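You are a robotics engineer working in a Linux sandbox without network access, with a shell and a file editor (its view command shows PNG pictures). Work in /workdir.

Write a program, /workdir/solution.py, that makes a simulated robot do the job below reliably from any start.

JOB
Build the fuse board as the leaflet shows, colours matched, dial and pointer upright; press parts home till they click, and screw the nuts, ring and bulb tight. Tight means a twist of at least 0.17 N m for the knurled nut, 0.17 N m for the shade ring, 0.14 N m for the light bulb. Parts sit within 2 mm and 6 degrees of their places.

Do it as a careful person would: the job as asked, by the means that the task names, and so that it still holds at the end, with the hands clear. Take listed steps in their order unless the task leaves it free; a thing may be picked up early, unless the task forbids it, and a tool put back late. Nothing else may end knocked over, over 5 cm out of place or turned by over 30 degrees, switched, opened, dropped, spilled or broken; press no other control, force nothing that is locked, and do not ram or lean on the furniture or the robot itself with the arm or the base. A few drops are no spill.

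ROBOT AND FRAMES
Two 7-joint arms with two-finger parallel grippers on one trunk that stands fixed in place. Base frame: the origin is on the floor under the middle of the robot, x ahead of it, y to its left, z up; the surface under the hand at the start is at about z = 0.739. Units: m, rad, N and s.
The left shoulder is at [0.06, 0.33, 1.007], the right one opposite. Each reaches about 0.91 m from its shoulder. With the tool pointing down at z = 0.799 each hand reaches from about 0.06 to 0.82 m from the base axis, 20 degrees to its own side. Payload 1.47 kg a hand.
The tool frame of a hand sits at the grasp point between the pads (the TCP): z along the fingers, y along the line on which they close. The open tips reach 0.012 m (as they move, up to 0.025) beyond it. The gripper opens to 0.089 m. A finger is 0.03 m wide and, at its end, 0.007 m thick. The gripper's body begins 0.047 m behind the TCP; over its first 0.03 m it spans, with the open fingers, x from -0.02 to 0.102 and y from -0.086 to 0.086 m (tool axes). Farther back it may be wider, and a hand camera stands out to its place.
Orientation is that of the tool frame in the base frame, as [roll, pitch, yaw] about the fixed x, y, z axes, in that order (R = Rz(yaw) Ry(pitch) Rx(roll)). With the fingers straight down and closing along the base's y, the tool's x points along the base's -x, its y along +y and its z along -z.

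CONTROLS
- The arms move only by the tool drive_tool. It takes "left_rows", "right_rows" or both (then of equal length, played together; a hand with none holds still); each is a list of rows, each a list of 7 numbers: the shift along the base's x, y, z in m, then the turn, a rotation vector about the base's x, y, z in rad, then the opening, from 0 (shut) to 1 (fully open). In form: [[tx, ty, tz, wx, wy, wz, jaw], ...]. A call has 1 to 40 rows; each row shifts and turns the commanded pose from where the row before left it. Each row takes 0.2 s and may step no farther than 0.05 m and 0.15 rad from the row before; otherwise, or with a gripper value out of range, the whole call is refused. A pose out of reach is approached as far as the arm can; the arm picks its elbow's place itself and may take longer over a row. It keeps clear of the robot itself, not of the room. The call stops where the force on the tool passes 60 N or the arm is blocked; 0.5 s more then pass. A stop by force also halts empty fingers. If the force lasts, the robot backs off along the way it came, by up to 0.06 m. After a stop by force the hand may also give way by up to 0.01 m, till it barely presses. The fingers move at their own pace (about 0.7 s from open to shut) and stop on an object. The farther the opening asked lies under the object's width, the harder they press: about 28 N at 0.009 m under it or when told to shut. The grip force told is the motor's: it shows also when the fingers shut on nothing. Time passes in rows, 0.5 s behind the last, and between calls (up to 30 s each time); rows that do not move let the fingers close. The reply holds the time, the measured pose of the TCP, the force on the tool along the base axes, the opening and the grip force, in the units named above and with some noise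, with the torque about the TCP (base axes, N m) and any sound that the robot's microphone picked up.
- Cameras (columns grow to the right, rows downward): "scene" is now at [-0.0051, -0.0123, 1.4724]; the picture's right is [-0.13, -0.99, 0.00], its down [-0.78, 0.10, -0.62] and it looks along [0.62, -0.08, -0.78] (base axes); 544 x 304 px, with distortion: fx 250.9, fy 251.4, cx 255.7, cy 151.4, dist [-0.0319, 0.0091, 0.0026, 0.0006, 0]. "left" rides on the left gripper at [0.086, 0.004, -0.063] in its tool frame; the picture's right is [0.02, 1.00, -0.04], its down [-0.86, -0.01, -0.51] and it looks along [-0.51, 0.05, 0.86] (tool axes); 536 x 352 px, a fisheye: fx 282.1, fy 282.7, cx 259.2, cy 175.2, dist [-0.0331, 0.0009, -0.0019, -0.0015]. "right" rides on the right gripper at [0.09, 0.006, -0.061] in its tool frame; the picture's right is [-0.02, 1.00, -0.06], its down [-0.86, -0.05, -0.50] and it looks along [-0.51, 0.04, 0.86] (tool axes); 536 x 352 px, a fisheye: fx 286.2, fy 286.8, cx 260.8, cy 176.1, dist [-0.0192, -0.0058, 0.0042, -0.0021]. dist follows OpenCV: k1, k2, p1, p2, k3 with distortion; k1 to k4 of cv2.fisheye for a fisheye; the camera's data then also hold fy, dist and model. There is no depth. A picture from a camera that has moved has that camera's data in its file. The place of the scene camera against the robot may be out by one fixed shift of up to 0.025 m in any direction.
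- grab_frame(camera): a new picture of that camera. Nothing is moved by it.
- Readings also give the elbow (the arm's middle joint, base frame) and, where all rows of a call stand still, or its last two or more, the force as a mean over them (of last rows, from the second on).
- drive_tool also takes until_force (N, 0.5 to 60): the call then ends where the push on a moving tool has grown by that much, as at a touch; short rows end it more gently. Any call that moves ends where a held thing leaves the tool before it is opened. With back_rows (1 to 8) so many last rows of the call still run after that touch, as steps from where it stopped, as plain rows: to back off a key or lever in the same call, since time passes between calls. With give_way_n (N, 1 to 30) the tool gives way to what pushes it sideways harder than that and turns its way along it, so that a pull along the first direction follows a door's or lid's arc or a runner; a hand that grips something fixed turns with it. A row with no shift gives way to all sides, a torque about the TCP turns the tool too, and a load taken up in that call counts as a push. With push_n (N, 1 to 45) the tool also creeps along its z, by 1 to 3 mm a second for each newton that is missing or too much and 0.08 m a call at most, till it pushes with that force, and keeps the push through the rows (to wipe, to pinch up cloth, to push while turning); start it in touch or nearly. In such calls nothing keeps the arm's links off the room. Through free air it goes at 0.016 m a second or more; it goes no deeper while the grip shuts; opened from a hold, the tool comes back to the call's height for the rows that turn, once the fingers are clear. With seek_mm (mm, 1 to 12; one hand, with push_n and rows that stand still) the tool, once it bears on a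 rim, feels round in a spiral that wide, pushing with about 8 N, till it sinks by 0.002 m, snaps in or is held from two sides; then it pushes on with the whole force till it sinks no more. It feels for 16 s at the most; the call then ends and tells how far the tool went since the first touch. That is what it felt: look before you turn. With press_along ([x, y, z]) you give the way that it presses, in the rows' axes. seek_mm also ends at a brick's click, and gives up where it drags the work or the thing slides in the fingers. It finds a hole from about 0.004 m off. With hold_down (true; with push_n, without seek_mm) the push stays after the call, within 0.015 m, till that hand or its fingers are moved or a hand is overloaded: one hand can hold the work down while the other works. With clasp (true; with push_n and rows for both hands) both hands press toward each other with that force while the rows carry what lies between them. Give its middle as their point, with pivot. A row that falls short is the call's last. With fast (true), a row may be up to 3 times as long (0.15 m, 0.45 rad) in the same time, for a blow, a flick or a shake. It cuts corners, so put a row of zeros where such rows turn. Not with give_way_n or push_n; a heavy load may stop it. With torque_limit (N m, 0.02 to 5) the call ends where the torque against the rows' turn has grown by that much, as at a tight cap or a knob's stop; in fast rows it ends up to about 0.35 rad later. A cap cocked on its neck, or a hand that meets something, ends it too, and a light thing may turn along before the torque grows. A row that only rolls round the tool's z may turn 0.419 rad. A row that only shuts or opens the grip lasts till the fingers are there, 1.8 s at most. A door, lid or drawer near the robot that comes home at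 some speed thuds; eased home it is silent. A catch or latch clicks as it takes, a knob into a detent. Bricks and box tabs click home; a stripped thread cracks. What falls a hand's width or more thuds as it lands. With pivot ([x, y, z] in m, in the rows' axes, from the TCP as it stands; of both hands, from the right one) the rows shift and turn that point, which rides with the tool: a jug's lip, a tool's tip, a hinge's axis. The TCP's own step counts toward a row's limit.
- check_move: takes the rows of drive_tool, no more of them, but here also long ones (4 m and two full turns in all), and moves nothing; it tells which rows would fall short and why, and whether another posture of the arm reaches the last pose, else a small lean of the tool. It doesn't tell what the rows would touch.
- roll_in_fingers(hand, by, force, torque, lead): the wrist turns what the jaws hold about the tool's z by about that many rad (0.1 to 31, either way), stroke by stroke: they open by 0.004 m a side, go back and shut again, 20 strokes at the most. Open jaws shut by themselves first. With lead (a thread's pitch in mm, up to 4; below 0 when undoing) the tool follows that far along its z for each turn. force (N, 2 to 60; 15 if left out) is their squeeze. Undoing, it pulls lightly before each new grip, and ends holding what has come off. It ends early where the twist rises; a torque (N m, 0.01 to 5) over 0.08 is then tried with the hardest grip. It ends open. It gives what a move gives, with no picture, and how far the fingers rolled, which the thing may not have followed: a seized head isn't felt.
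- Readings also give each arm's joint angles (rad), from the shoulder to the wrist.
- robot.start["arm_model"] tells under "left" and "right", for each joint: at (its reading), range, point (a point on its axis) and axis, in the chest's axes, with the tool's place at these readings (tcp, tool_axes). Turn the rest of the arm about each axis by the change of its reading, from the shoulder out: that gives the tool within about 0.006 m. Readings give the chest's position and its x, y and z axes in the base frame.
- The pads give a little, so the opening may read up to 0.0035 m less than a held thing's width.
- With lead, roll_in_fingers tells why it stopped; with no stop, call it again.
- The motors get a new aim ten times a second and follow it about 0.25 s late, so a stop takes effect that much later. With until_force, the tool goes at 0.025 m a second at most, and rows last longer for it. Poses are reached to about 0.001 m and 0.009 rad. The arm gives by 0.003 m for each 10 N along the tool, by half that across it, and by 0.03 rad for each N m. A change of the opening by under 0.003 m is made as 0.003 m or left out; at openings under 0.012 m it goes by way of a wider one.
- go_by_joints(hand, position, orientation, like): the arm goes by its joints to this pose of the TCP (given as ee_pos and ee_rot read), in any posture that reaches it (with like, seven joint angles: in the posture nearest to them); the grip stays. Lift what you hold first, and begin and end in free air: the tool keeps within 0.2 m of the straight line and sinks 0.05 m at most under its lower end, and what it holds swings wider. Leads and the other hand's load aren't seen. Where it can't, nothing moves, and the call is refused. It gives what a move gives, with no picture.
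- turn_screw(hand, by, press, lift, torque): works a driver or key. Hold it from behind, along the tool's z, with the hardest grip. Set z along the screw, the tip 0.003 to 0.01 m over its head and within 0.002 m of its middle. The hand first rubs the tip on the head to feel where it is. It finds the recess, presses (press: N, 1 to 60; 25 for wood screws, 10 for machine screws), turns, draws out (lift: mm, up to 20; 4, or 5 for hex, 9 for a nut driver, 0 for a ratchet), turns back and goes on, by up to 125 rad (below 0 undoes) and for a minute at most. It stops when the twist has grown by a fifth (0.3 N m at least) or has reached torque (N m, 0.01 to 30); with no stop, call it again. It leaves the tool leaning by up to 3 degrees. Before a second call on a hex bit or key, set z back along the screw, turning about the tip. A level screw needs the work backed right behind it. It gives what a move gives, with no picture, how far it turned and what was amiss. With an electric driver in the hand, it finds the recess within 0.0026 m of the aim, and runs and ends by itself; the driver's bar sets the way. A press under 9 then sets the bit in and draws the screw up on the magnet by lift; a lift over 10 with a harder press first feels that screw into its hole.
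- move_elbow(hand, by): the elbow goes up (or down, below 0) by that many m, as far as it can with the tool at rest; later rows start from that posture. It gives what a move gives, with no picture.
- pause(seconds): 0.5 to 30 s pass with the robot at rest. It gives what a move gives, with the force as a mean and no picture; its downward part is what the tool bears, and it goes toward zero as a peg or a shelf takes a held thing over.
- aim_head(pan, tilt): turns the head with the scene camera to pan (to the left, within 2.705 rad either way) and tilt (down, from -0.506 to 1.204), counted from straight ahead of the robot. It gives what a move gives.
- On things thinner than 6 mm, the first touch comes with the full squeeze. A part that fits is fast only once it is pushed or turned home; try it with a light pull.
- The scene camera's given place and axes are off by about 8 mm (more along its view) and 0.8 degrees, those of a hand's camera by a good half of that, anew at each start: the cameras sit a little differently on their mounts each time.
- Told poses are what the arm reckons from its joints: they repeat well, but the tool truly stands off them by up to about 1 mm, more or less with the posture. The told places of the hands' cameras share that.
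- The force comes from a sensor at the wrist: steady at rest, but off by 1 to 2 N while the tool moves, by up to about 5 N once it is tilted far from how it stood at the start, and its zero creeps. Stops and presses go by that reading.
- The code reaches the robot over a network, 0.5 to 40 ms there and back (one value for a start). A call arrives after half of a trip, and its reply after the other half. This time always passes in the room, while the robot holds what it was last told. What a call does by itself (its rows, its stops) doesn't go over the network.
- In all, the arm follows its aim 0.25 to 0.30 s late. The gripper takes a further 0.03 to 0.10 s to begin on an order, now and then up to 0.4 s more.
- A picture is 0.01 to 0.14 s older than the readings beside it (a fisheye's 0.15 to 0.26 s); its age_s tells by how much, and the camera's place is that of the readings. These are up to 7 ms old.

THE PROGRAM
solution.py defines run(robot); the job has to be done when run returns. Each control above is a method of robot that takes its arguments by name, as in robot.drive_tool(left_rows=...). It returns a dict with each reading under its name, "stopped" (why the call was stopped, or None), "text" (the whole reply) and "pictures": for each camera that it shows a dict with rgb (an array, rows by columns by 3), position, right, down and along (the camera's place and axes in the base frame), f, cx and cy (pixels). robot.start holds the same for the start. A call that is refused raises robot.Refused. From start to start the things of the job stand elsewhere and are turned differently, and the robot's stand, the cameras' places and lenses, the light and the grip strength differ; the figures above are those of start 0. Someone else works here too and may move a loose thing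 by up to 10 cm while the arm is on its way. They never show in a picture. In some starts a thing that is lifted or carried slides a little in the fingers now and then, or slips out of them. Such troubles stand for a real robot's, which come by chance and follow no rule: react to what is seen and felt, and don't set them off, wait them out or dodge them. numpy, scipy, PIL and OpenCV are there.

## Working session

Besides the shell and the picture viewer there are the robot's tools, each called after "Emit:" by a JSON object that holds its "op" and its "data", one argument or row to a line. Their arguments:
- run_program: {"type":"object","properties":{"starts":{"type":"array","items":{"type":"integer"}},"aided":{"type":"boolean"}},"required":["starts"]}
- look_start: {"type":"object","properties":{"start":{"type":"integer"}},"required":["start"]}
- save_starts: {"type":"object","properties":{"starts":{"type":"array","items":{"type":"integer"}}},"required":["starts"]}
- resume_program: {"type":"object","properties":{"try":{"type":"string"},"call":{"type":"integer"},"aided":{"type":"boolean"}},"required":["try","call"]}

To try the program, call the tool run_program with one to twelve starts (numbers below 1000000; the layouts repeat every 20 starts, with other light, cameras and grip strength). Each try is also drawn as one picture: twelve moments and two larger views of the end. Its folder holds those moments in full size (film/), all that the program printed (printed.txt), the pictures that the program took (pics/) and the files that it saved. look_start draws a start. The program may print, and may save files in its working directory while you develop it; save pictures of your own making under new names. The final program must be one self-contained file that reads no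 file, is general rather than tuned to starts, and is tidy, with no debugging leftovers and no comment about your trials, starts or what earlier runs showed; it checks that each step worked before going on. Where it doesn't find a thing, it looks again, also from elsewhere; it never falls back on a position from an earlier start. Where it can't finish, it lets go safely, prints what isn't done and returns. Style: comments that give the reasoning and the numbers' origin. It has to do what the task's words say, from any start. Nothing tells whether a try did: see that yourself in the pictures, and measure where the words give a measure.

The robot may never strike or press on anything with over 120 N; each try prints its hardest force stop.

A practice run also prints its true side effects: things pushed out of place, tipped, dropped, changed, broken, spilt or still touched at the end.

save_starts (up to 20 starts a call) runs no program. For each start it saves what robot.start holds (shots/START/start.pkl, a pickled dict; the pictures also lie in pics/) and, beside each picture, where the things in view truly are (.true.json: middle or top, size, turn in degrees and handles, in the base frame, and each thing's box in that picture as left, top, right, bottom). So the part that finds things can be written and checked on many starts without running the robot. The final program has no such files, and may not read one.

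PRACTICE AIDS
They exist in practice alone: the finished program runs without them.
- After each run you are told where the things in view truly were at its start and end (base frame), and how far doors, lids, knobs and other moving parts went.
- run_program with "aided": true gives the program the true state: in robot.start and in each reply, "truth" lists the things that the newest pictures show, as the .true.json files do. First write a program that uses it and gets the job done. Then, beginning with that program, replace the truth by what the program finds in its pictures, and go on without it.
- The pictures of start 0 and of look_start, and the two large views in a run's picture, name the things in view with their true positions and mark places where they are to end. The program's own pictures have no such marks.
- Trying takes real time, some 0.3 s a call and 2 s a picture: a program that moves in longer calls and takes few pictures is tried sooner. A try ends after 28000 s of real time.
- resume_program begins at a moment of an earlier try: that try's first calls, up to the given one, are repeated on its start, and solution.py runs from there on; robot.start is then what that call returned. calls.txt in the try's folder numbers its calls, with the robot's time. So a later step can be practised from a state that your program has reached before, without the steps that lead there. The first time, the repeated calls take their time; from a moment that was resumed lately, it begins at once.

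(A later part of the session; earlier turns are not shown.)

```bash
cd /workdir && ls && ls src dev && wc -l src/*.py && cat dev/build.py && cat dev/dev_log.py && cat dev/lg.sh dev/cx.sh
```

```text
cache
dev
pics
runs
shots
solution.py
src
start0
t.py
v
dev:
base.py
build.py
cache.py
crop.py
cx.sh
dev_log.py
ed.py
fake.py
inv.py
invall.sh
lg.sh
load.py
measure.py
only.py
pics.py
plan_all.py
plan_test.py
prep.py
raw.py
show.py
x1.py
x2.py
x_lib.py

src:
a_head.py
b_shapes.py
c_view.py
d_kin.py
e_bench.py
f_arm.py
g_kinds.py
h_find.py
i_plan.py
j_scene.py
k_errand.py
l_job.py
    95 src/a_head.py
   276 src/b_shapes.py
   193 src/c_view.py
    70 src/d_kin.py
   166 src/e_bench.py
   253 src/f_arm.py
   121 src/g_kinds.py
   163 src/h_find.py
   191 src/i_plan.py
   239 src/j_scene.py
   162 src/k_errand.py
   321 src/l_job.py
  2250 total
import sys,glob
# build.py final | build.py dev [extra files] | build.py only letters extra
mode=sys.argv[1]
files=sorted(glob.glob('/workdir/src/[a-z]_*.py')); extra=sys.argv[2:]
if mode=='only': files=[f for f in files if f.split('/')[-1][0] in extra[0]]; extra=extra[1:]
s=''.join(open(f).read() for f in files+extra)
if mode=='final': s=''.join(l for l in s.splitlines(True) if not l.rstrip().endswith('# DEV'))
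compile(s,'solution.py','exec')
open('/workdir/solution.py','w').write(s); print(len(s.splitlines()),'lines')


import pickle, time, os
np.set_printoptions(precision=4, suppress=True, linewidth=200)
PLAIN = ('clock', 'left_', 'right_', 'chest', 'head pan', 'left joints', 'right joints', 'stops so far', 'stopped in row', 'hardest press')
T0 = time.time()
NPIC = [0]
def say(*a):
    print('   ', *a, flush=True)
SCENE = []
def log_call(arm, rep, control, k):
    arm.reply = rep
    extra = [l for l in rep['text'].split('\n') if not l.startswith(PLAIN)]
    opts = {a: b for a, b in k.items() if a not in ('left_rows', 'right_rows', 'hand', 'position', 'orientation', 'like')}
    rows = k.get(arm.side + '_rows')
    if rows: opts['d'] = (np.array(rows)[:, :3].sum(0) / MM).round(1).tolist()
    if 'like' in k and np.abs(arm.joints - k['like']).max() > 0.1: opts['DQ'] = (arm.joints - k['like']).round(2).tolist()
    stop = (rep['stopped'] or '').split(';')[0].replace('the force on the tool changed by as much as was asked', 'FORCE')
    print('%6.1f' % rep['clock'], arm.side[0], control[:5], *['%s=%s' % o for o in opts.items()], (arm.tool[:3, 3] / MM).round(1).tolist(), 'F', rep[arm.side + '_ft_force'],
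          'g%.1f' % (arm.gap / MM), stop, *extra, flush=True)
def log_picture(arm, reply):
    with open('log.pkl', 'ab') as f:
        pickle.dump((arm.side, reply, arm.reply, arm.camera_error), f)
    say('picture', NPIC[0], 'real %.0f cpu %.0f' % (time.time() - T0, time.process_time())); NPIC[0] += 1
    arm.truth = reply.get('truth', [])
    TRUTH[:] = arm.truth
TRUTH = []
def check(view, kind, T):
    p = apply(T, kind.shape.middle)
    c = [t for t in TRUTH if kind.name in t['name']]
    if not c: return ''
    t = min(c, key=lambda t: np.linalg.norm(p - t['centre']))
    d = (t['centre'] - p)
    return 'TRUE-est(tool) %s tilt %s yaw %s/%.0f' % ((d @ view.tool[:3, :3] / MM).round(1), t['tilt'], t['yaw'], np.arctan2(T[1, 0], T[0, 0]) / DEG)
_run = run
def run(robot):
    import traceback
    try:
        _run(robot)
        sc = SCENE[0]; v = sc.overlook(sc.board[:3, 3], 0.25); say('FINAL picture', NPIC[0] - 1)
        for t in TRUTH:
            b = [t for t in TRUTH if t['name'] == 'fuse board'][0]
            B = pose((*b['centre'][:2], b['foot_top_z'][0])) @ turn(b['yaw'] * DEG * Z)
            say('END', t['name'], (apply(inverse(B), t['centre']) / MM / sc.scale).round(1), 'yaw', (t['yaw'] - b['yaw'] + 180) % 360 - 180, 'tilt', t['tilt'])
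    except Exception: print(traceback.format_exc())
    print('\n' * 2500)
# lg.sh run_start : the sayings only
grep -v '^$' /workdir/runs/$1/printed.txt | grep -vE '^ *[0-9]+\.[0-9] [lr] |picture [0-9]' | sed 's/^ *//' | cut -c1-210
# cx.sh run pattern before after [nth]
grep -v '^$' /workdir/runs/$1/printed.txt | sed 's/until_force=4/uf/; s/, / /g; s/ real .*//; s/stopped in row \([0-9]*\) ([a-z]* hand):/row\1/; s/d=\[0.0 0.0 0.0\]//; s/^ *//' > /tmp/cx.txt
n=$(grep -nE "$2" /tmp/cx.txt | sed -n "${5:-1}p" | cut -d: -f1); sed -n "$((n-$3)),$((n+$4))p" /tmp/cx.txt | cut -c1-230; echo ---
```

```bash
cd /workdir && cat src/k_errand.py
```

```text
# ---------------------------------------------------------------------------------------------
# One move of one part.

class Gone(Trouble):
    """The part has been moved or has fallen; it is to be looked for near this place."""

    def __init__(self, why, part, place):
        super().__init__(why)
        self.part, self.place = part, place


class Errand:
    """patience widens what passes for a sound hold, once that has been refused a few times."""

    def __init__(self, scene, part, move, patience=1.0):
        self.scene, self.part, self.move, self.patience = scene, part, move, patience
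        self.arm, self.shape, self.held = move.arm, part.kind.shape, move.held

    def holds(self):
        return self.arm.jaw == 0 and self.arm.gap > 5 * MM

    def check_hold(self):
        if self.arm.stopped:
            self.arm.drive(rows=3)      # emptied fingers take a moment to shut
        if not self.holds():
            raise Gone('it slipped out of the fingers', self.part, self.last_held_at)
        self.last_held_at = self.arm.tool[:3, 3]

    def in_hand(self, view, before):
        """The held part's seeming pose in the tool's frame, and how far off before that is (pixels).

        One camera can't tell where along its line of sight the part is, so this only serves to
        notice a slide, not to make up for it.
        """
        x, y, z = view.tool[:3, :3].T
        freedom = np.array([np.r_[x, 0, 0, 0], np.r_[y, 0, 0, 0], np.r_[z, 0, 0, 0], np.r_[0, 0, 0, y]])
        before = view.tool @ before
        fits = [fit(self.shape, before, [view], freedom, (3, 3, 2, 2))]
        fits += [fit(self.shape, nudged(before, slide * (x + z)), [view], freedom, (9, 6, 4, 3, 2))
                 for slide in (0, 3 * MM, -3 * MM, 6 * MM)]
        merits = [view.agreement(self.shape, T) + 0.07 * (T is fits[0]) for T in fits]
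        best = fits[np.argmax(merits)]
        shift = view.project(apply(best, self.shape.outer)) - view.project(apply(before, self.shape.outer))
        say('in hand', np.round(merits, 2), 'px %.1f' % np.linalg.norm(shift, axis=1).mean(), check(view, self.part.kind, view.tool @ self.held))  # DEV
        return inverse(view.tool) @ best, np.linalg.norm(shift, axis=1).mean() if max(merits) > 0.3 else 10

    def grip(self):
        arm, move = self.arm, self.move
        if arm.feel_to(move.pick, 0.02) > 3 * MM:
            raise Trouble('the fingers met something')
        if arm.stopped:
            arm.drive(1.5 * MM * Z)
        self.held = pose(apply(inverse(arm.tool), move.pick[:3, 3]) * (1, 0, 1)) @ move.held
        self.last_held_at = arm.tool[:3, 3]
        arm.drive(gap=0)
        if not self.holds():
            raise Gone('the fingers shut on nothing', self.part, self.part.spot)
        if abs(arm.gap - move.width) > 3.5 * MM * self.patience:
            arm.drive(gap=move.opening)
            raise Trouble('the grip is askew')

    def take(self):
        arm, move, part = self.arm, self.move, self.part
        self.grip()
        if move.final:
            self.seen, off = self.in_hand(arm.look(), self.held)
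            if off > 6 * self.patience:
                arm.drive(gap=move.opening)
                raise Trouble('it is not held as planned')
        if part.seated:
            free = arm.force[2]
            arm.drive(0.008 * Z, step=0.002, until_force=2 * TOUCH)
            if arm.stopped or arm.force[2] < free - 2:
                arm.move(move.pick, step=0.002)
                arm.drive(gap=move.opening)
                raise Trouble('it is stuck, and the board would come up with it')
        self.scene.bench.vacate([(self.shape, part.pose)])
        arm.drive(RISE * Z, step=0.02)
        self.check_hold()

    def carry(self, drop):
        joints = self.arm.postures(drop[None], RISE)[0]
        try:
            if np.isnan(joints[0]):
                raise Trouble('its place is out of reach')
            self.arm.travel(joints, apply(self.held, self.shape.outer[::3]))
        finally:
            self.check_hold()

    def set_down(self, drop):
        """Lowers the part onto the bench, or back to where it was taken, till it rests."""
        arm, part, back = self.arm, self.part, drop is self.move.pick
        self.carry(drop)
        left = arm.feel_to(raised(drop, -4 * MM), 0.012)
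        say('set down at %.1f' % (left / MM - 4))  # DEV
        self.check_hold()
        if left > 0.016 and not back:
            arm.rise_to(drop[2, 3] + RISE)
            raise Trouble('something is in the way')
        arm.drive(gap=arm.gap + SLACK)
        arm.rise_to(drop[2, 3] + RISE)
        if not back:
            part.rest_at(drop @ self.move.held)
            part.rest_at(raised(part.pose, self.scene.bench.top - part.ground))

    def work_in(self, drop, rim):
        """Lowers the part into its seat; rim is the way that is left if it stays on top. Tells the way left."""
        arm = self.arm
        left = arm.feel_to(drop, rim + 0.004)
        for _ in range(2):
            start = arm.tool[2, 3]
            if left < rim - 4 * MM or not self.holds():
                break
            # On a chamfer a push is enough; on the flat it has to feel its way.
            arm.press(6, lambda: arm.tool[2, 3] < start - 1.5 * MM, seek=left > rim - self.margin)
            before, left = left, arm.feel_to(drop, rim)
            say('worked from %.1f to %.1f' % (before / MM, left / MM))  # DEV
            if left > before - MM:
                break
        return left

    def insert(self, seat):
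        """Sets the part into its seat and lets go of it."""
        arm, scene, part = self.arm, self.scene, self.part
        self.carry(self.move.drop)
        view, place = arm.look(), inverse(scene.board) @ self.move.drop @ self.move.held
        self.check_hold()
        if self.in_hand(view, self.seen)[1] > 3 * self.patience:
            raise Trouble('it has slid in the fingers')
        if not scene.follow_board(view, [(self.shape, arm.tool @ self.held)]):
            scene.board_lost = True
            raise Trouble('the board has been moved')
        home, self.margin = scene.board @ place @ inverse(self.held), 2.2 * MM
        if part.kind.name == NUT:
            home, self.margin = self.gauge(home, scene.board @ place), 1.2 * MM
        arm.reach(raised(home, seat.entry + 0.012))
        left = seat.let_go + self.work_in(raised(home, seat.let_go), seat.entry - seat.let_go)
        say('insert left %.1f of %.1f' % (left / MM, seat.entry / MM))  # DEV
        self.check_hold()
        if left > seat.entry - self.margin:
            arm.rise_to(home[2, 3] + RISE)
            raise Trouble('it did not go in')
        arm.drive(gap=self.move.width + SLACK / 2)
        part.rest_at(raised(scene.board @ place, min(left, THREAD) if seat.let_go else left),
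                     (scene.board @ place)[2, 3] + seat.floor)

    def gauge(self, home, place):
        """A nut goes only 2 mm onto its stud, so its height is first felt on the link's bridge."""
        arm, scene = self.arm, self.scene
        bridge = apply(scene.board, np.array([*NEUTRAL_AT, PANEL_TOP + 29.8]) * scene.scale * MM)
        touch = nudged(home, bridge - place[:3, 3])
        arm.move(raised(touch, 0.03))
        error = arm.feel_to(raised(touch, -4 * MM)) - 4 * MM
        say('gauge %.1f' % (error / MM))  # DEV
        self.check_hold()
        arm.drive(0.012 * Z)
        if abs(error) > 3 * MM * self.patience:
            arm.rise_to(home[2, 3] + RISE)
            raise Trouble('it has slid in the fingers')
        return raised(home, error)
```

```bash
cd /workdir && cat src/l_job.py
```

```text
# ---------------------------------------------------------------------------------------------
# The job.

FIRM = 48               # N; push fits take up to 42
THREAD = 7 * MM         # ring and bulb stand this high before they are turned
MOST_SETBACKS = 16      # in a row


class Job:
    def __init__(self, scene):
        self.scene, self.bench, self.setbacks = scene, scene.bench, 0

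    def build(self):
        scene = self.scene
        for step in STEPS:
            for _ in range(30 * len(step.places)):
                if scene.open_seats(step.name) and self.setbacks < MOST_SETBACKS:
                    try:
                        self.advance(step)
                    except Trouble as trouble:
                        print(f'{step.name}: {trouble}; trying again')
                        self.setbacks += 1
                        self.free_hands()
            if scene.open_seats(step.name):
                raise Trouble(f'the {step.name} could not be fitted')
        if not self.near_home(scene.board, 0.04):
            with contextlib.suppress(Trouble):
                self.shift_board(lambda board: self.near_home(board, 0.025))

    def near_home(self, board, limit):
        home = self.scene.home
        return distance(board, home) < limit and 0.1 * angle_between(board[:3, 0], home[:3, 0]) < limit

    def advance(self, step):
        """Moves one part of this step: to its seat, or to where it is better placed for that."""
        scene = self.scene
        if scene.board_lost:
            scene.find_board_again()
        if self.setbacks % 5 == 4 or not scene.loose(step.name):
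            scene.review(step.name)
        if not scene.loose(step.name):
            raise Trouble('it is nowhere to be seen')
        part = scene.loose(step.name)[-1]
        say('=====', step.name)  # DEV
        if step.pitch and not part.seated and not self.can_screw(scene.board, step, 0):
            self.shift_board(lambda board: self.can_screw(board, step, 0.015))
        try:
            move, seat = self.approach(part, lambda: self.plan(part))
            if move.arm:
                self.run_errand(part, move, seat)
            else:
                self.make_room(part)
        except Gone as gone:
            self.free_hands()
            scene.look_for(gone.part, gone.place)
            raise

    def run_errand(self, part, move, seat):
        scene = self.scene
        errand = Errand(scene, part, move, max(1, self.setbacks / 4))
        errand.take()
        clicks = scene.clicks()
        try:
            errand.insert(seat) if move.final else errand.set_down(move.drop)
        except Trouble:
            if errand.holds():
                errand.set_down(move.pick)
            raise
        if move.final:
            self.fasten(part, move.arm, seat, clicks + seat.step.clicks)
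        elif all(part.pose[2, :3] @ rest[2, :3] < 0.999 for rest in part.kind.rests):
            scene.look_for(part, part.spot)

    def plan(self, part):
        """The part's next move, and the open seat whose colour it bears."""
        scene = self.scene
        scene.furnish(part)
        seat = max(scene.open_seats(part.kind.name), key=lambda seat: part.tints.get(seat.colour, 0))
        home = scene.board @ seat.pose
        planner = Planner(scene.arms, self.bench, part.kind, 0.1 * self.setbacks * (self.setbacks > 1))
        return planner.next_move(part, seat.step, home, home[2, 3] + seat.floor, scene.board[:3, 3]), seat

    def approach(self, part, plan):
        """Brings a hand over the part, and plans the move by what its camera sees from there."""
        looked = None
        for tries in range(6):
            if tries < 5:
                move, seat = plan()
            if not (arm := move.arm):
                break
            hover, joints = raised(move.pick, RISE), arm.postures(move.pick[None], RISE)[0]
            say('plan %.2f' % move.cost, arm.side, 'lean %.0f>%.0f' % tuple(angle_between(T[:3, 2], -Z) / DEG * np.sign(T[2, 0] + 1e-6) for T in (move.pick, move.drop)), 'w%.1f o%.1f' % (move.width / MM, move.opening / MM), move.final, move.drop[:3, 3], seat and seat.colour and (seat.colour, np.round(list(part.tints.values()), 1)))  # DEV
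            if arm is looked and distance(arm.tool, hover) < 0.03 and np.abs(joints - arm.joints).max() < 0.6:
                arm.move(hover, gap=move.opening)
                break
            arm.other.park()
            arm.open()
            arm.travel(joints)
            if not self.scene.confirm(part, arm.look()):
                self.scene.doubts.append((part.kind, part.spot))
                raise Gone('it was not where it had been', part, part.spot)
            looked = arm
        return move, seat

    def make_room(self, part):
        """Where no grip suits a part: first a closer look, then what is next to it is moved away."""
        scene = self.scene
        for jitter in (0.1, 1.0):
            if not scene.confirm(part, scene.overlook(part.spot, 0.2, jitter)):
                raise Gone('it was not where it had been', part, part.spot)
        if self.plan(part)[0].arm:
            return
        gap = scene.beyond_board(part.spot)
        near = [(np.linalg.norm(other.spot - part.spot) - other.kind.shape.radius, other)
                for other in scene.parts if other is not part and other.kind.pinches]
        near = [thing for span, thing in sorted(near + [(gap, None)], key=lambda n: n[0]) if 0 < span < 0.13]
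        if near and (other := near[self.setbacks % len(near)]):
            self.set_aside(other)
        elif near:
            self.shift_board(lambda board: scene.beyond_board(apply(scene.board @ inverse(board), part.spot)) > gap + 0.025)
        raise Trouble('no grip suited it')

    def set_aside(self, part):
        def plan():
            self.scene.furnish()
            planner = Planner(self.scene.arms, self.bench, part.kind)
            aside = planner.on_bench(part.kind.resting(part.pose))
            self.scene.furnish(part)
            return planner.take(part, aside), None

        if (move := self.approach(part, plan)[0]).arm:
            self.run_errand(part, move, None)

    def shift_board(self, suits):
        """Slides the board to the nearest free place that suits, held by its studs or by the block on them."""
        scene, bench, mm = self.scene, self.bench, self.scene.scale * MM
        bench.furnish(scene.things()[1:], scene.things()[:1])
        area = np.mgrid[-170:171:10, -115:116:10, 0:1].reshape(3, -1).T * mm
        changes = sorted(itertools.product(np.mgrid[-8:9, -8:9, 0:1].reshape(3, -1).T * 0.01, np.arange(-2, 3) * 7 * DEG),
                         key=lambda change: np.linalg.norm(change[0]) + 0.06 * abs(change[1]))
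        free = [nudged(scene.board, shift, yaw * Z) for shift, yaw in changes
                if all(bench.headroom(apply(nudged(scene.board, k * shift, k * yaw * Z), area), 0).min() > -MM
                       for k in (1, 0.5))]
        goal = next(filter(suits, free), None)
        scene.furnish()
        handle = Part(scene.kinds[STUDS if scene.open_seats(BLOCK) else BLOCK], {},
                      scene.board @ pose(np.array([*NEUTRAL_AT, PANEL_TOP]) * mm))
        stage = Stage(handle.pose[None], handle.ground)
        move = Planner(scene.arms, bench, handle.kind).moves(stage, stage)[0]
        if goal is None or not (arm := move.arm):
            raise Trouble('the board is awkwardly placed and cannot be moved')
        say('SHIFT BOARD', (goal - scene.board)[:2, 3], turn_of(goal @ inverse(scene.board))[2] / DEG)  # DEV
        grasp = inverse(scene.board) @ move.pick
        arm.other.park()
        arm.open()
        arm.travel(arm.postures(move.pick[None], RISE)[0])
        self.watch_board(arm)
        arm.move(raised(scene.board @ grasp, RISE), gap=move.opening)
        if arm.feel_to(scene.board @ grasp) < 3 * MM:
            arm.drive(gap=0)
            arm.move(goal @ grasp, step=0.004, rows=8, until_force=20)
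            bench.vacate(scene.things()[:1])
            moved = arm.tool @ inverse(grasp)
            scene.board = nudged(scene.board, (moved - scene.board)[:3, 3] * (1, 1, 0),
                                 turn_of(moved @ inverse(scene.board)) * Z)
            arm.drive(gap=move.opening)
        arm.rise_to(move.pick[2, 3] + RISE)
        arm.open()
        self.watch_board(arm)

    def watch_board(self, arm, pivot=None):
        view = arm.look()
        if not self.scene.follow_board(view, pivot=pivot):
            self.scene.find_board_again()
        self.scene.furnish()
        return view

    def free_hands(self):
        """Lifts and opens the hands; what one still holds is first lowered till it rests."""
        for arm in self.scene.arms:
            if arm.jaw == 0 and arm.gap > 5 * MM:
                arm.feel_to(raised(arm.tool, self.bench.top - arm.tool[2, 3]))
                arm.drive(gap=arm.gap + SLACK / 2)
            arm.rise_to(min(arm.tool[2, 3] + RISE, self.bench.top + 0.16))
            arm.open()

    def hover_over(self, tools, costs, rise, gap, arm):
        """Brings a hand, this one if it can, over the cheapest of these poses. Tells which hand and pose."""
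        costs = np.where(self.bench.hand_room(raised(tools, 0.03), gap) > 0, costs, np.inf)
        for arm in (arm, arm.other):
            joints = arm.postures(tools, rise)
            totals = np.nan_to_num(costs + 0.3 * np.abs(joints - arm.joints).max(1), nan=np.inf, posinf=np.inf)
            if totals[best := totals.argmin()] < np.inf:
                arm.other.park()
                if np.abs(joints[best] - arm.joints).max() > 0.4:
                    arm.travel(joints[best])
                arm.reach(raised(tools[best], rise), gap=gap)
                return arm, tools[best]
        raise Trouble('its seat is out of reach')

    def fasten(self, part, arm, seat, clicks):
        """Drives a part home that sits in its seat. It is fast once the microphone has counted to clicks."""
        scene, step, name = self.scene, seat.step, part.kind.name
        for attempt in range(3):
            tight = not step.pitch
            if name in (NUT, RING) and attempt == 0 and scene.clicks() >= clicks:
                tight = self.screw(arm, self.screwing_poses(part.kind, part.pose)[0], step)
            view = self.stand_back(arm, part)
            if part.kind.symmetry == ONE_WAY and scene.clicks() < clicks:
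                self.check_heading(part, view)
            if not tight and scene.clicks() >= clicks:
                tools, gap = self.screwing_poses(part.kind, part.pose), part.kind.pinches[0].width + SLACK
                arm, tool = self.hover_over(tools, np.zeros(24), 0.05, gap, arm)
                tight = self.screw(arm, tool, step)
                self.stand_back(arm, part)
            arm, proud = self.press(arm, part, seat, clicks)
            part.rest_at(raised(part.pose, (scene.board @ seat.pose - part.pose)[2, 3] + max(0, proud)), part.ground)
            # A click is surer than a height, which the arm knows to about 1.5 mm.
            if tight and scene.clicks() >= clicks and abs(proud) < (5 if step.clicks else 2.8) * MM:
                break
            if not -3 * MM < proud < seat.entry:
                raise Trouble('it has left its seat')
        else:
            raise Trouble('it did not go home')
        scene.built.join(part.kind.shape, seat.pose)
        scene.seats.remove(seat)
        scene.forget(part)
        self.setbacks = 0
        say('fastened', step.name, seat.colour)  # DEV

    def stand_back(self, arm, part):
        """Lifts the hand off a seated part, and sees where the board and the part are by now."""
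        scene, place = self.scene, inverse(self.scene.board) @ part.pose
        arm.rise_to(min(arm.tool[2, 3] + RISE, apply(part.pose, part.kind.shape.outer)[:, 2].max() + 0.06))
        arm.open()
        view = self.watch_board(arm, part.pose[:3, 3])
        part.pose = scene.board @ place
        scene.furnish()
        say('seated', check(view, part.kind, part.pose))  # DEV
        return view

    def check_heading(self, part, view):
        T = fit(part.kind.shape, part.pose, [view], UPRIGHT, others=self.scene.things(part))
        say('heading %.1f' % (turn_of(T @ inverse(self.scene.board))[2] / DEG))  # DEV
        if angle_between(T[:3, 1], self.scene.board[:3, 1]) > (4 + self.setbacks / 2) * DEG:
            part.pose = T
            raise Trouble('it sits askew')

    def press(self, arm, part, seat, clicks):
        """Feels for the part's top and presses till the clicks are complete. Tells how far it then stands proud."""
        scene, home = self.scene, self.scene.board @ seat.pose
        tools, costs = [], []
        # The hollow fuse base is pressed at its two ends.
        for spin, lean in itertools.product(SPINS[::12 if part.kind.name == BASE else 1], np.arange(-4, 5) * 8 * DEG):
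            # A leaning finger touches with the lower corner of its end.
            tools.append(home @ pose(seat.top * Z) @ spin @ tool_down(0, lean)
                         @ pose((0.014 * np.sign(lean), 0, -fingertip(seat.span))))
            costs.append(4 * abs(lean))
        rise = seat.entry + 0.04
        arm, tool = self.hover_over(np.array(tools), np.array(costs), rise, seat.span, arm)
        proud = arm.feel_to(raised(tool, -4 * MM), (part.pose - home)[2, 3] + 0.008) - 4 * MM
        touch = proud  # DEV
        if scene.clicks() < clicks and -3 * MM < proud < seat.entry:
            arm.press(FIRM, lambda: scene.clicks() >= clicks or arm.tool[2, 3] < tool[2, 3] - 5 * MM)
            proud = arm.feel_to(raised(tool, -4 * MM), 0.02) - 4 * MM
        say('PRESS', part.kind.name, 'lean %.0f touch %.1f end %.1f' % (angle_between(tool[:3, 2], -Z) / DEG, touch / MM, proud / MM), scene.clicks() - clicks)  # DEV
        arm.rise_to(tool[2, 3] + rise)
        return arm, proud

    def screwing_poses(self, kind, T):
        """Upright tool poses whose fingertips stay clear of what is below, till the part is home."""
        tips = {NUT: 11, RING: 3, BULB: 42}[kind.name] * self.scene.scale * MM
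        return T @ pose((tips + fingertip(kind.pinches[0].width)) * Z) @ SPINS @ turn(np.pi * X)

    def can_screw(self, board, step, spare):
        """Whether, with the board there, a hand can stand upright over this step's seats and turn freely."""
        scene, kind = self.scene, self.scene.kinds[step.name]
        self.bench.furnish([], scene.things())
        for seat in scene.open_seats(step.name):
            tools = self.screwing_poses(kind, board @ seat.pose)
            farther = [pose(spare * unit(tools[0, :3, 3] - SHOULDER[arm.side])) @ tools for arm in scene.arms]
            rise = 0.06 if step.name == BULB else RISE + 0.01
            if (self.bench.hand_room(tools, FULL_GAP, 1).min() < spare
                    or all(np.isnan(arm.postures(far, rise)).all() for arm, far in zip(scene.arms, farther))):
                return False
        return True

    def screw(self, arm, tool, step):
        """From over the part, goes down to this pose's height and turns it. Tells whether it is tight."""
        start = arm.tool[2, 3]
        if arm.feel_to(raised(arm.tool, tool[2, 3] - start)) > 3 * MM:
            return False
        for _ in range(3):
            start = arm.tool[2, 3]
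            arm.call('roll_in_fingers', hand=arm.side, by=31, torque=1.3 * step.twist, lead=step.pitch)
            stopped, arm.jaw = arm.stopped, arm.gap / FULL_GAP
            say('SCREW', step.name, 'went %.1f' % ((start - arm.tool[2, 3]) / MM), stopped)  # DEV
            arm.drive(gap=self.scene.kinds[step.name].pinches[0].width + SLACK)
            if arm.twist(1.2 * step.twist) >= 1.2 * step.twist:
                return True
            if arm.tool[2, 3] > start - MM:
                break
        return False


def run(robot):
    scene, job = Scene(robot), None
    try:
        scene.explore(robot.start)
        job = Job(scene)
        job.build()
    except Trouble as trouble:
        print(f'Stopped: {trouble}.')
    for arm in scene.arms:
        with contextlib.suppress(Trouble):
            arm.park()
    undone = [seat.step.name for seat in scene.seats] if job else [step.name for step in STEPS]
    print('Not done: ' + ', '.join(undone) if undone else 'The fuse board is built.')
    SCENE.append(scene)  # DEV
```

```bash
cd /workdir && cat src/a_head.py src/f_arm.py
```

```text
"""Builds the fuse board from the loose parts on the bench.

Lengths are metres, except in the drawings of the parts: those are millimetres of a kit whose
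board is 330 mm long. A kit differs from it by one common factor, which is measured on the board.
"""
import collections
import contextlib
import itertools

import cv2
import numpy as np
from scipy import ndimage
from scipy.spatial.transform import Rotation

cv2.setNumThreads(1)

MM = 0.001
DEG = np.pi / 180
X, Y, Z = np.eye(3)
CHANCE = np.random.default_rng(0)       # varies a retry


class Trouble(Exception):
    """A step did not work out; the caller looks again and retries."""


# ---------------------------------------------------------------------------------------------
# Poses are 4 x 4 matrices.

def unit(v):
    return v / (np.linalg.norm(v, axis=-1, keepdims=True) + 1e-12)


def dot(a, b):
    return np.einsum('...i,...i->...', a, b)


def cross(a, b):
    return a[..., [1, 2, 0]] * b[..., [2, 0, 1]] - a[..., [2, 0, 1]] * b[..., [1, 2, 0]]


def wrap(angle):
    return (angle + np.pi) % (2 * np.pi) - np.pi


def pose(at=(0, 0, 0), axes=np.eye(3)):
    T = np.eye(4)
    T[:3, :3], T[:3, 3] = axes, at
    return T


def turn(vector):
    return pose(axes=cv2.Rodrigues(np.array(vector, float))[0])


def turn_of(T):
    return Rotation.from_matrix(T[:3, :3]).as_rotvec()


def inverse(T):
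    return pose(-T[:3, :3].T @ T[:3, 3], T[:3, :3].T)


def apply(T, points):
    return np.asarray(points) @ T[:3, :3].T + T[:3, 3]


def nudged(T, shift=(0, 0, 0), spin=(0, 0, 0)):
    """T shifted along, and turned in place about, the outer frame's axes."""
    return pose(T[:3, 3] + shift, turn(spin)[:3, :3] @ T[:3, :3])


def distance(A, B):
    return np.linalg.norm(A[:3, 3] - B[:3, 3])


def angle_between(a, b):
    return np.arccos(np.clip(dot(unit(a), unit(b)), -1, 1))


def swing(a, b):
    """The shortest turn that takes direction a to direction b."""
    return unit(cross(a, b)) * angle_between(a, b)


def circle(n):
    a = np.arange(n) * 2 * np.pi / n
    return np.stack([np.cos(a), np.sin(a), 0 * a], 1)


def spread(a, b, step):
    """The middles of equal pieces of the line from a to b, each at most one step long."""
    a, b = np.array(a, float), np.array(b, float)
    n = max(1, int(np.ceil(np.linalg.norm(b - a) / step)))
    return a + np.multiply.outer((np.arange(n) + 0.5) / n, b - a)


# ---------------------------------------------------------------------------------------------
# Moving one arm.

TOUCH = 4       # N; the force reads up to 2 N off while the tool moves


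def raised(T, height):
    return pose(height * Z) @ T


def tool_down(yaw, lean=0.0):
    """The tool pointing down with its camera towards yaw, its fingers leaning to that side."""
    return turn(yaw * Z) @ turn(np.pi * X) @ turn(lean * Y)


class Arm:
    def __init__(self, robot, side, bench):
        self.robot, self.side, self.bench, self.other = robot, side, bench, None
        # The left elbow has to lean away from the wall.
        self.swivels = (0.3, 0.7, 1.1) if side == 'left' else (0.0,)
        self.jaw, self.clicks, self.camera_error = 1.0, 0, np.eye(4)
        self.read(robot.start)
        self.parked = self.joints
        self.camera = inverse(self.tool) @ self.view(robot.start).told

    def read(self, reply):
        def value(name):
            return np.array(reply[f'{self.side}_{name}'])

        self.tool = pose(value('ee_pos'), Rotation.from_euler('xyz', value('ee_rot')).as_matrix())
        self.joints, self.gap = value('joint angles'), value('finger_gap')
        self.force, self.torque, self.stopped = value('ft_force'), value('torque'), reply.get('stopped')

    def ask(self, control, **arguments):
        try:
            reply = getattr(self.robot, control)(**arguments)
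        except self.robot.Refused as refusal:
            say('REFUSED', self.side, arguments, self.joints)  # DEV
            raise Trouble(f'{control} was refused ({refusal})') from None
        # A part snaps as it goes home, and pops if it comes out again.
        heard = ' '.join(line for line in reply['text'].splitlines() if line.startswith('heard'))
        self.clicks += heard.count('snap') - heard.count('pop')
        return reply

    def call(self, control, **arguments):
        reply = self.ask(control, **arguments)
        self.read(reply)
        log_call(self, reply, control, arguments)  # DEV

    def view(self, reply):
        return View(reply['pictures'][self.side], self.side, self.tool, self.gap, self.camera_error)

    def look(self):
        # A picture is up to 0.26 s old, so the arm has to stand first.
        self.drive()
        reply = self.ask('grab_frame', camera=self.side)
        log_picture(self, reply)  # DEV
        return self.view(reply)

    def drive(self, shift=(0, 0, 0), spin=(0, 0, 0), gap=None, step=0.03, rows=1, **options):
        """A straight move in equal rows."""
        if gap is not None:
            self.jaw = float(np.clip(gap / FULL_GAP, 0, 1))
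        rows = int(max(rows, np.ceil(np.linalg.norm(shift) / step), np.ceil(np.linalg.norm(spin) / 0.1)))
        rows = min(rows, 40)
        row = [*map(float, np.r_[shift, spin] / rows), self.jaw]
        self.call('drive_tool', **{self.side + '_rows': [row] * rows}, **options)

    def open(self):
        if self.jaw < 1:
            self.drive(gap=FULL_GAP)

    def move(self, goal, **options):
        self.drive(goal[:3, 3] - self.tool[:3, 3], turn_of(goal @ inverse(self.tool)), **options)

    def reach(self, goal, **options):
        """Moves to a pose, and takes out the millimetre by which a move falls short."""
        for _ in range(3):
            self.move(goal, **options)
            if self.stopped or distance(self.tool, goal) < 0.3 * MM:
                break
        if self.stopped or distance(self.tool, goal) > 3 * MM:
            raise Trouble('the hand was held up')

    def feel_to(self, goal, slowly=0.008):
        """Goes down to a pose, the last stretch slowly; a touch ends it. Tells the way left."""
        for short, step in ((slowly, 0.005), (0, 0.002)):
            if self.tool[2, 3] > goal[2, 3] + short + 0.3 * MM:
                self.move(raised(goal, short), step=step, until_force=TOUCH)
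                if self.stopped:
                    break
        return self.tool[2, 3] - goal[2, 3]

    def rise_to(self, height):
        for _ in range(2):
            if self.tool[2, 3] < height - 3 * MM:
                self.drive((height - self.tool[2, 3]) * Z, step=0.02)

    def press(self, force, enough, seek=False):
        """From a touch, bears down with a growing force till enough() holds; then eases off.

        The arm gives by 0.5 mm for each newton, and outwards by half of that. So each step aims
        towards the shoulder, and yields to the side force, which would else shove the board away.
        With seek, the tool then slides round in a widening spiral, to find a hole close by.
        """
        zero, aim = self.force, self.tool[:3, 3].copy()
        slant = 0.45 * unit((SHOULDER[self.side] - aim) * (1, 1, 0)) - Z

        def shifts():
            for _ in range(20):
                load = self.force - zero
                # The robot gives up a plain move that lags its aim by 4 cm.
                if load[2] > force - 1 or self.tool[2, 3] - aim[2] > 0.026:
                    break
                yield (min(6, 0.6 * (force - load[2]) + 0.5) * slant + 0.5 * load * (1, 1, 0)) * MM
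            if seek:
                spiral = np.tile(circle(6), (3, 1)) * np.linspace(1.3, 4, 18)[:, None] * MM
                yield from np.diff(spiral, axis=0, prepend=0, append=0)

        for shift in shifts():
            aim += shift
            self.drive(shift, step=0.003)
            if self.stopped or enough():
                break
        way = unit(aim - self.tool[:3, 3])
        if not (self.stopped or enough()) and (self.force - zero)[2] < force - 4 and force > 20:
            self.drive(rows=10, push_n=min(45, -force * way[2]), press_along=way.tolist())
            say('PUSHED ON', self.force - zero, enough())  # DEV
        for _ in range(8):
            load = self.force - zero
            if load[2] < 2 and np.linalg.norm(load) < 4:
                break
            self.drive((-0.55 * max(0, load[2]) * slant + 0.4 * load * (1, 1, 0)) * MM, step=0.01)

    def twist(self, torque):
        """Grips what is between the fingers and turns it on by degrees. Tells the twist that it bore."""
        opening = self.gap
        self.drive(rows=4)
        zero, twists = self.torque[2], [0.0]
        self.drive(gap=0)
        # A single reading is 0.02 N m off at times, so it takes two in a row.
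        while len(twists) < 16 and min(twists[-2:]) < torque:
            self.drive(spin=-0.012 * Z * (twists[-1] < torque + 0.05))
            twists.append(self.torque[2] - zero)
        self.drive(gap=opening)
        say('twists', np.round(twists[1:], 2))  # DEV
        return min(twists[-2:])

    def postures(self, tools, rise=0.0):
        """Joint angles for each pose raised by rise, from where the arm can go straight down to it.

        They are NaN where there are none that keep the links clear. The other arm counts as parked.
        """
        joints = np.full((len(tools), 7), np.nan)
        for bend, swivel in itertools.product((1, -1), self.swivels):
            wanted, below = np.flatnonzero(np.isnan(joints[:, 0])), None
            for height in sorted({0, rise}):
                found = joint_angles(self.side, raised(tools[wanted], height), swivel, bend)
                # With a nearly straight wrist, a short move of the tool would whirl the forearm.
                good = np.abs(found[:, 5]) > 0.2
                if below is not None:
                    good &= np.abs(found - below).max(1) < 0.7
                good[good] = self.bench.arm_room(self, found[good], self.other.parked) > 0
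                wanted, below = wanted[good], found[good]
            joints[wanted] = below
        return joints

    def rooms(self, joints, load):
        """What the links, the gripper and the load have to spare on their way, for each posture."""
        tools, bench = link_frames(self.side, joints)[2], self.bench
        points = carried(tools, np.vstack([finger_points(self.gap)[:20], *load]))
        return (bench.arm_room(self, joints, self.other.joints), bench.hand_room(tools, self.gap, 1) - 0.012,
                bench.headroom(points, 1).min(1) - 0.012,
                points[..., 2].min(1) - bench.top - 0.06)       # a part may have been moved unseen

    def way_is_clear(self, start, end, load):
        joints = np.linspace(start, end, 3 + int(np.abs(end - start).max() / 0.06))
        tools = link_frames(self.side, joints)[2]
        # An end that is already tight may be left, or reached, without coming any closer.
        free = all(room.min() > min(0, room[0], room[-1]) - 2 * MM for room in self.rooms(joints, load))
        path = tools[:, :3, 3]
        line = np.linspace(path[0], path[-1], 20)
        astray = np.linalg.norm(path[:, None] - line, axis=2).min(1).max()
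        return free and astray < 0.18 and path[:, 2].min() > line[:, 2].min() - 0.04

    def routes(self, joints, load):
        """Clear ways to a posture, as lists of way points: the fewest and the lowest first."""
        start, goal = self.joints, link_frames(self.side, joints)[2][0]
        if self.way_is_clear(start, joints, load):
            yield []
        halfway = link_frames(self.side, (start + joints) / 2)[2][0]
        ready = pose(SHOULDER[self.side] * (1, 0.5, 1) + (0.36, 0, 0.03))
        tools = [nudged(T, lift * Z + back * unit(SHOULDER[self.side] - T[:3, 3]))
                 for lift, back in ((0.03, 0), (0.06, 0), (0.1, 0.02), (0.17, 0.08))
                 for T in (halfway, self.tool, goal)]
        ways = self.postures(np.array(tools + [ready @ tool_down(yaw) for yaw in (0, -1.6, 1.6)]))
        ways = [q for q in [(start + joints) / 2, *ways[~np.isnan(ways[:, 0])]] if np.min(self.rooms(q, load)) > 0]
        ways.sort(key=lambda q: link_frames(self.side, q)[2][0, 2, 3])
        firsts = [q for q in ways if self.way_is_clear(start, q, load)]
        lasts = [q for q in ways if self.way_is_clear(q, joints, load)]
        yield from ([a] for a in firsts for b in lasts if a is b)
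        yield from ([a, b] for a in firsts for b in lasts if a is not b and self.way_is_clear(a, b, load))

    def travel(self, joints, load=()):
        """Goes to a posture by the joints. load: points of a held part, in the tool's frame."""
        start = self.joints
        for stops in itertools.islice(self.routes(joints, load), 3):
            with contextlib.suppress(Trouble):
                for q in [*stops, joints]:
                    T = link_frames(self.side, q)[2][0]
                    self.call('go_by_joints', hand=self.side, position=T[:3, 3].tolist(), like=q.tolist(),
                              orientation=Rotation.from_matrix(T[:3, :3]).as_euler('xyz').tolist())
                    if self.stopped or (len(load) and self.gap < 5 * MM):
                        break
                else:
                    return
            if self.joints is not start:
                raise Trouble('the way was cut short')
        raise Trouble('there is no clear way')

    def go_to_best(self, tools, costs):
        """Goes to the cheapest of these poses that it can, counting the joints' way as a cost."""
        joints = self.postures(tools)
        costs = costs + 0.04 * np.abs(joints - self.joints).max(1)
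        costs[np.isnan(costs) | (self.bench.hand_room(tools, FULL_GAP, 1) < 0.02)] = np.inf
        for i in np.argsort(costs)[:min(6, np.isfinite(costs).sum())]:
            with contextlib.suppress(Trouble):
                return self.travel(joints[i])
        raise Trouble('no pose within reach')

    def park(self):
        """Draws the hand back before its own shoulder, out of the other's way."""
        side = np.sign(SHOULDER[self.side][1])
        places = [(0.3, side * y, 1.08) for y in (0.48, 0.42, 0.36, 0.3, 0.24)]
        if np.linalg.norm(self.tool[:3, 3] - places, axis=1).min() > 0.01:
            self.go_to_best(np.array([pose(at) @ tool_down(0) for at in places]), np.arange(5.0))
        self.parked = self.joints

    def look_at(self, point, span, jitter=0.0):
        """A picture of a point, from as steeply above and as near to span away as the arm can."""
        tools, costs = [], []
        outward = np.arctan2(*(point - SHOULDER[self.side])[1::-1])
        for slant, yaw in [(0, 0), *itertools.product((0.2, 0.4, 0.6, 0.8), (-0.5, 0, 0.5))]:
            sight = pose(point) @ tool_down(outward + yaw, slant)
            for roll, farther in itertools.product(np.arange(-3, 5) * np.pi / 4, (0, 0.04, 0.08, 0.13)):
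                # The picture's up is the tool's x.
                tools.append(sight @ pose(-(span + farther) * Z) @ turn((roll + np.pi / 2) * Z))
                costs.append(slant ** 2 + 3 * farther + 0.02 * abs(roll))
        costs = np.array(costs) + jitter * CHANCE.random(len(costs))
        self.go_to_best(np.array(tools) @ inverse(self.camera), costs)
        return self.look()
```

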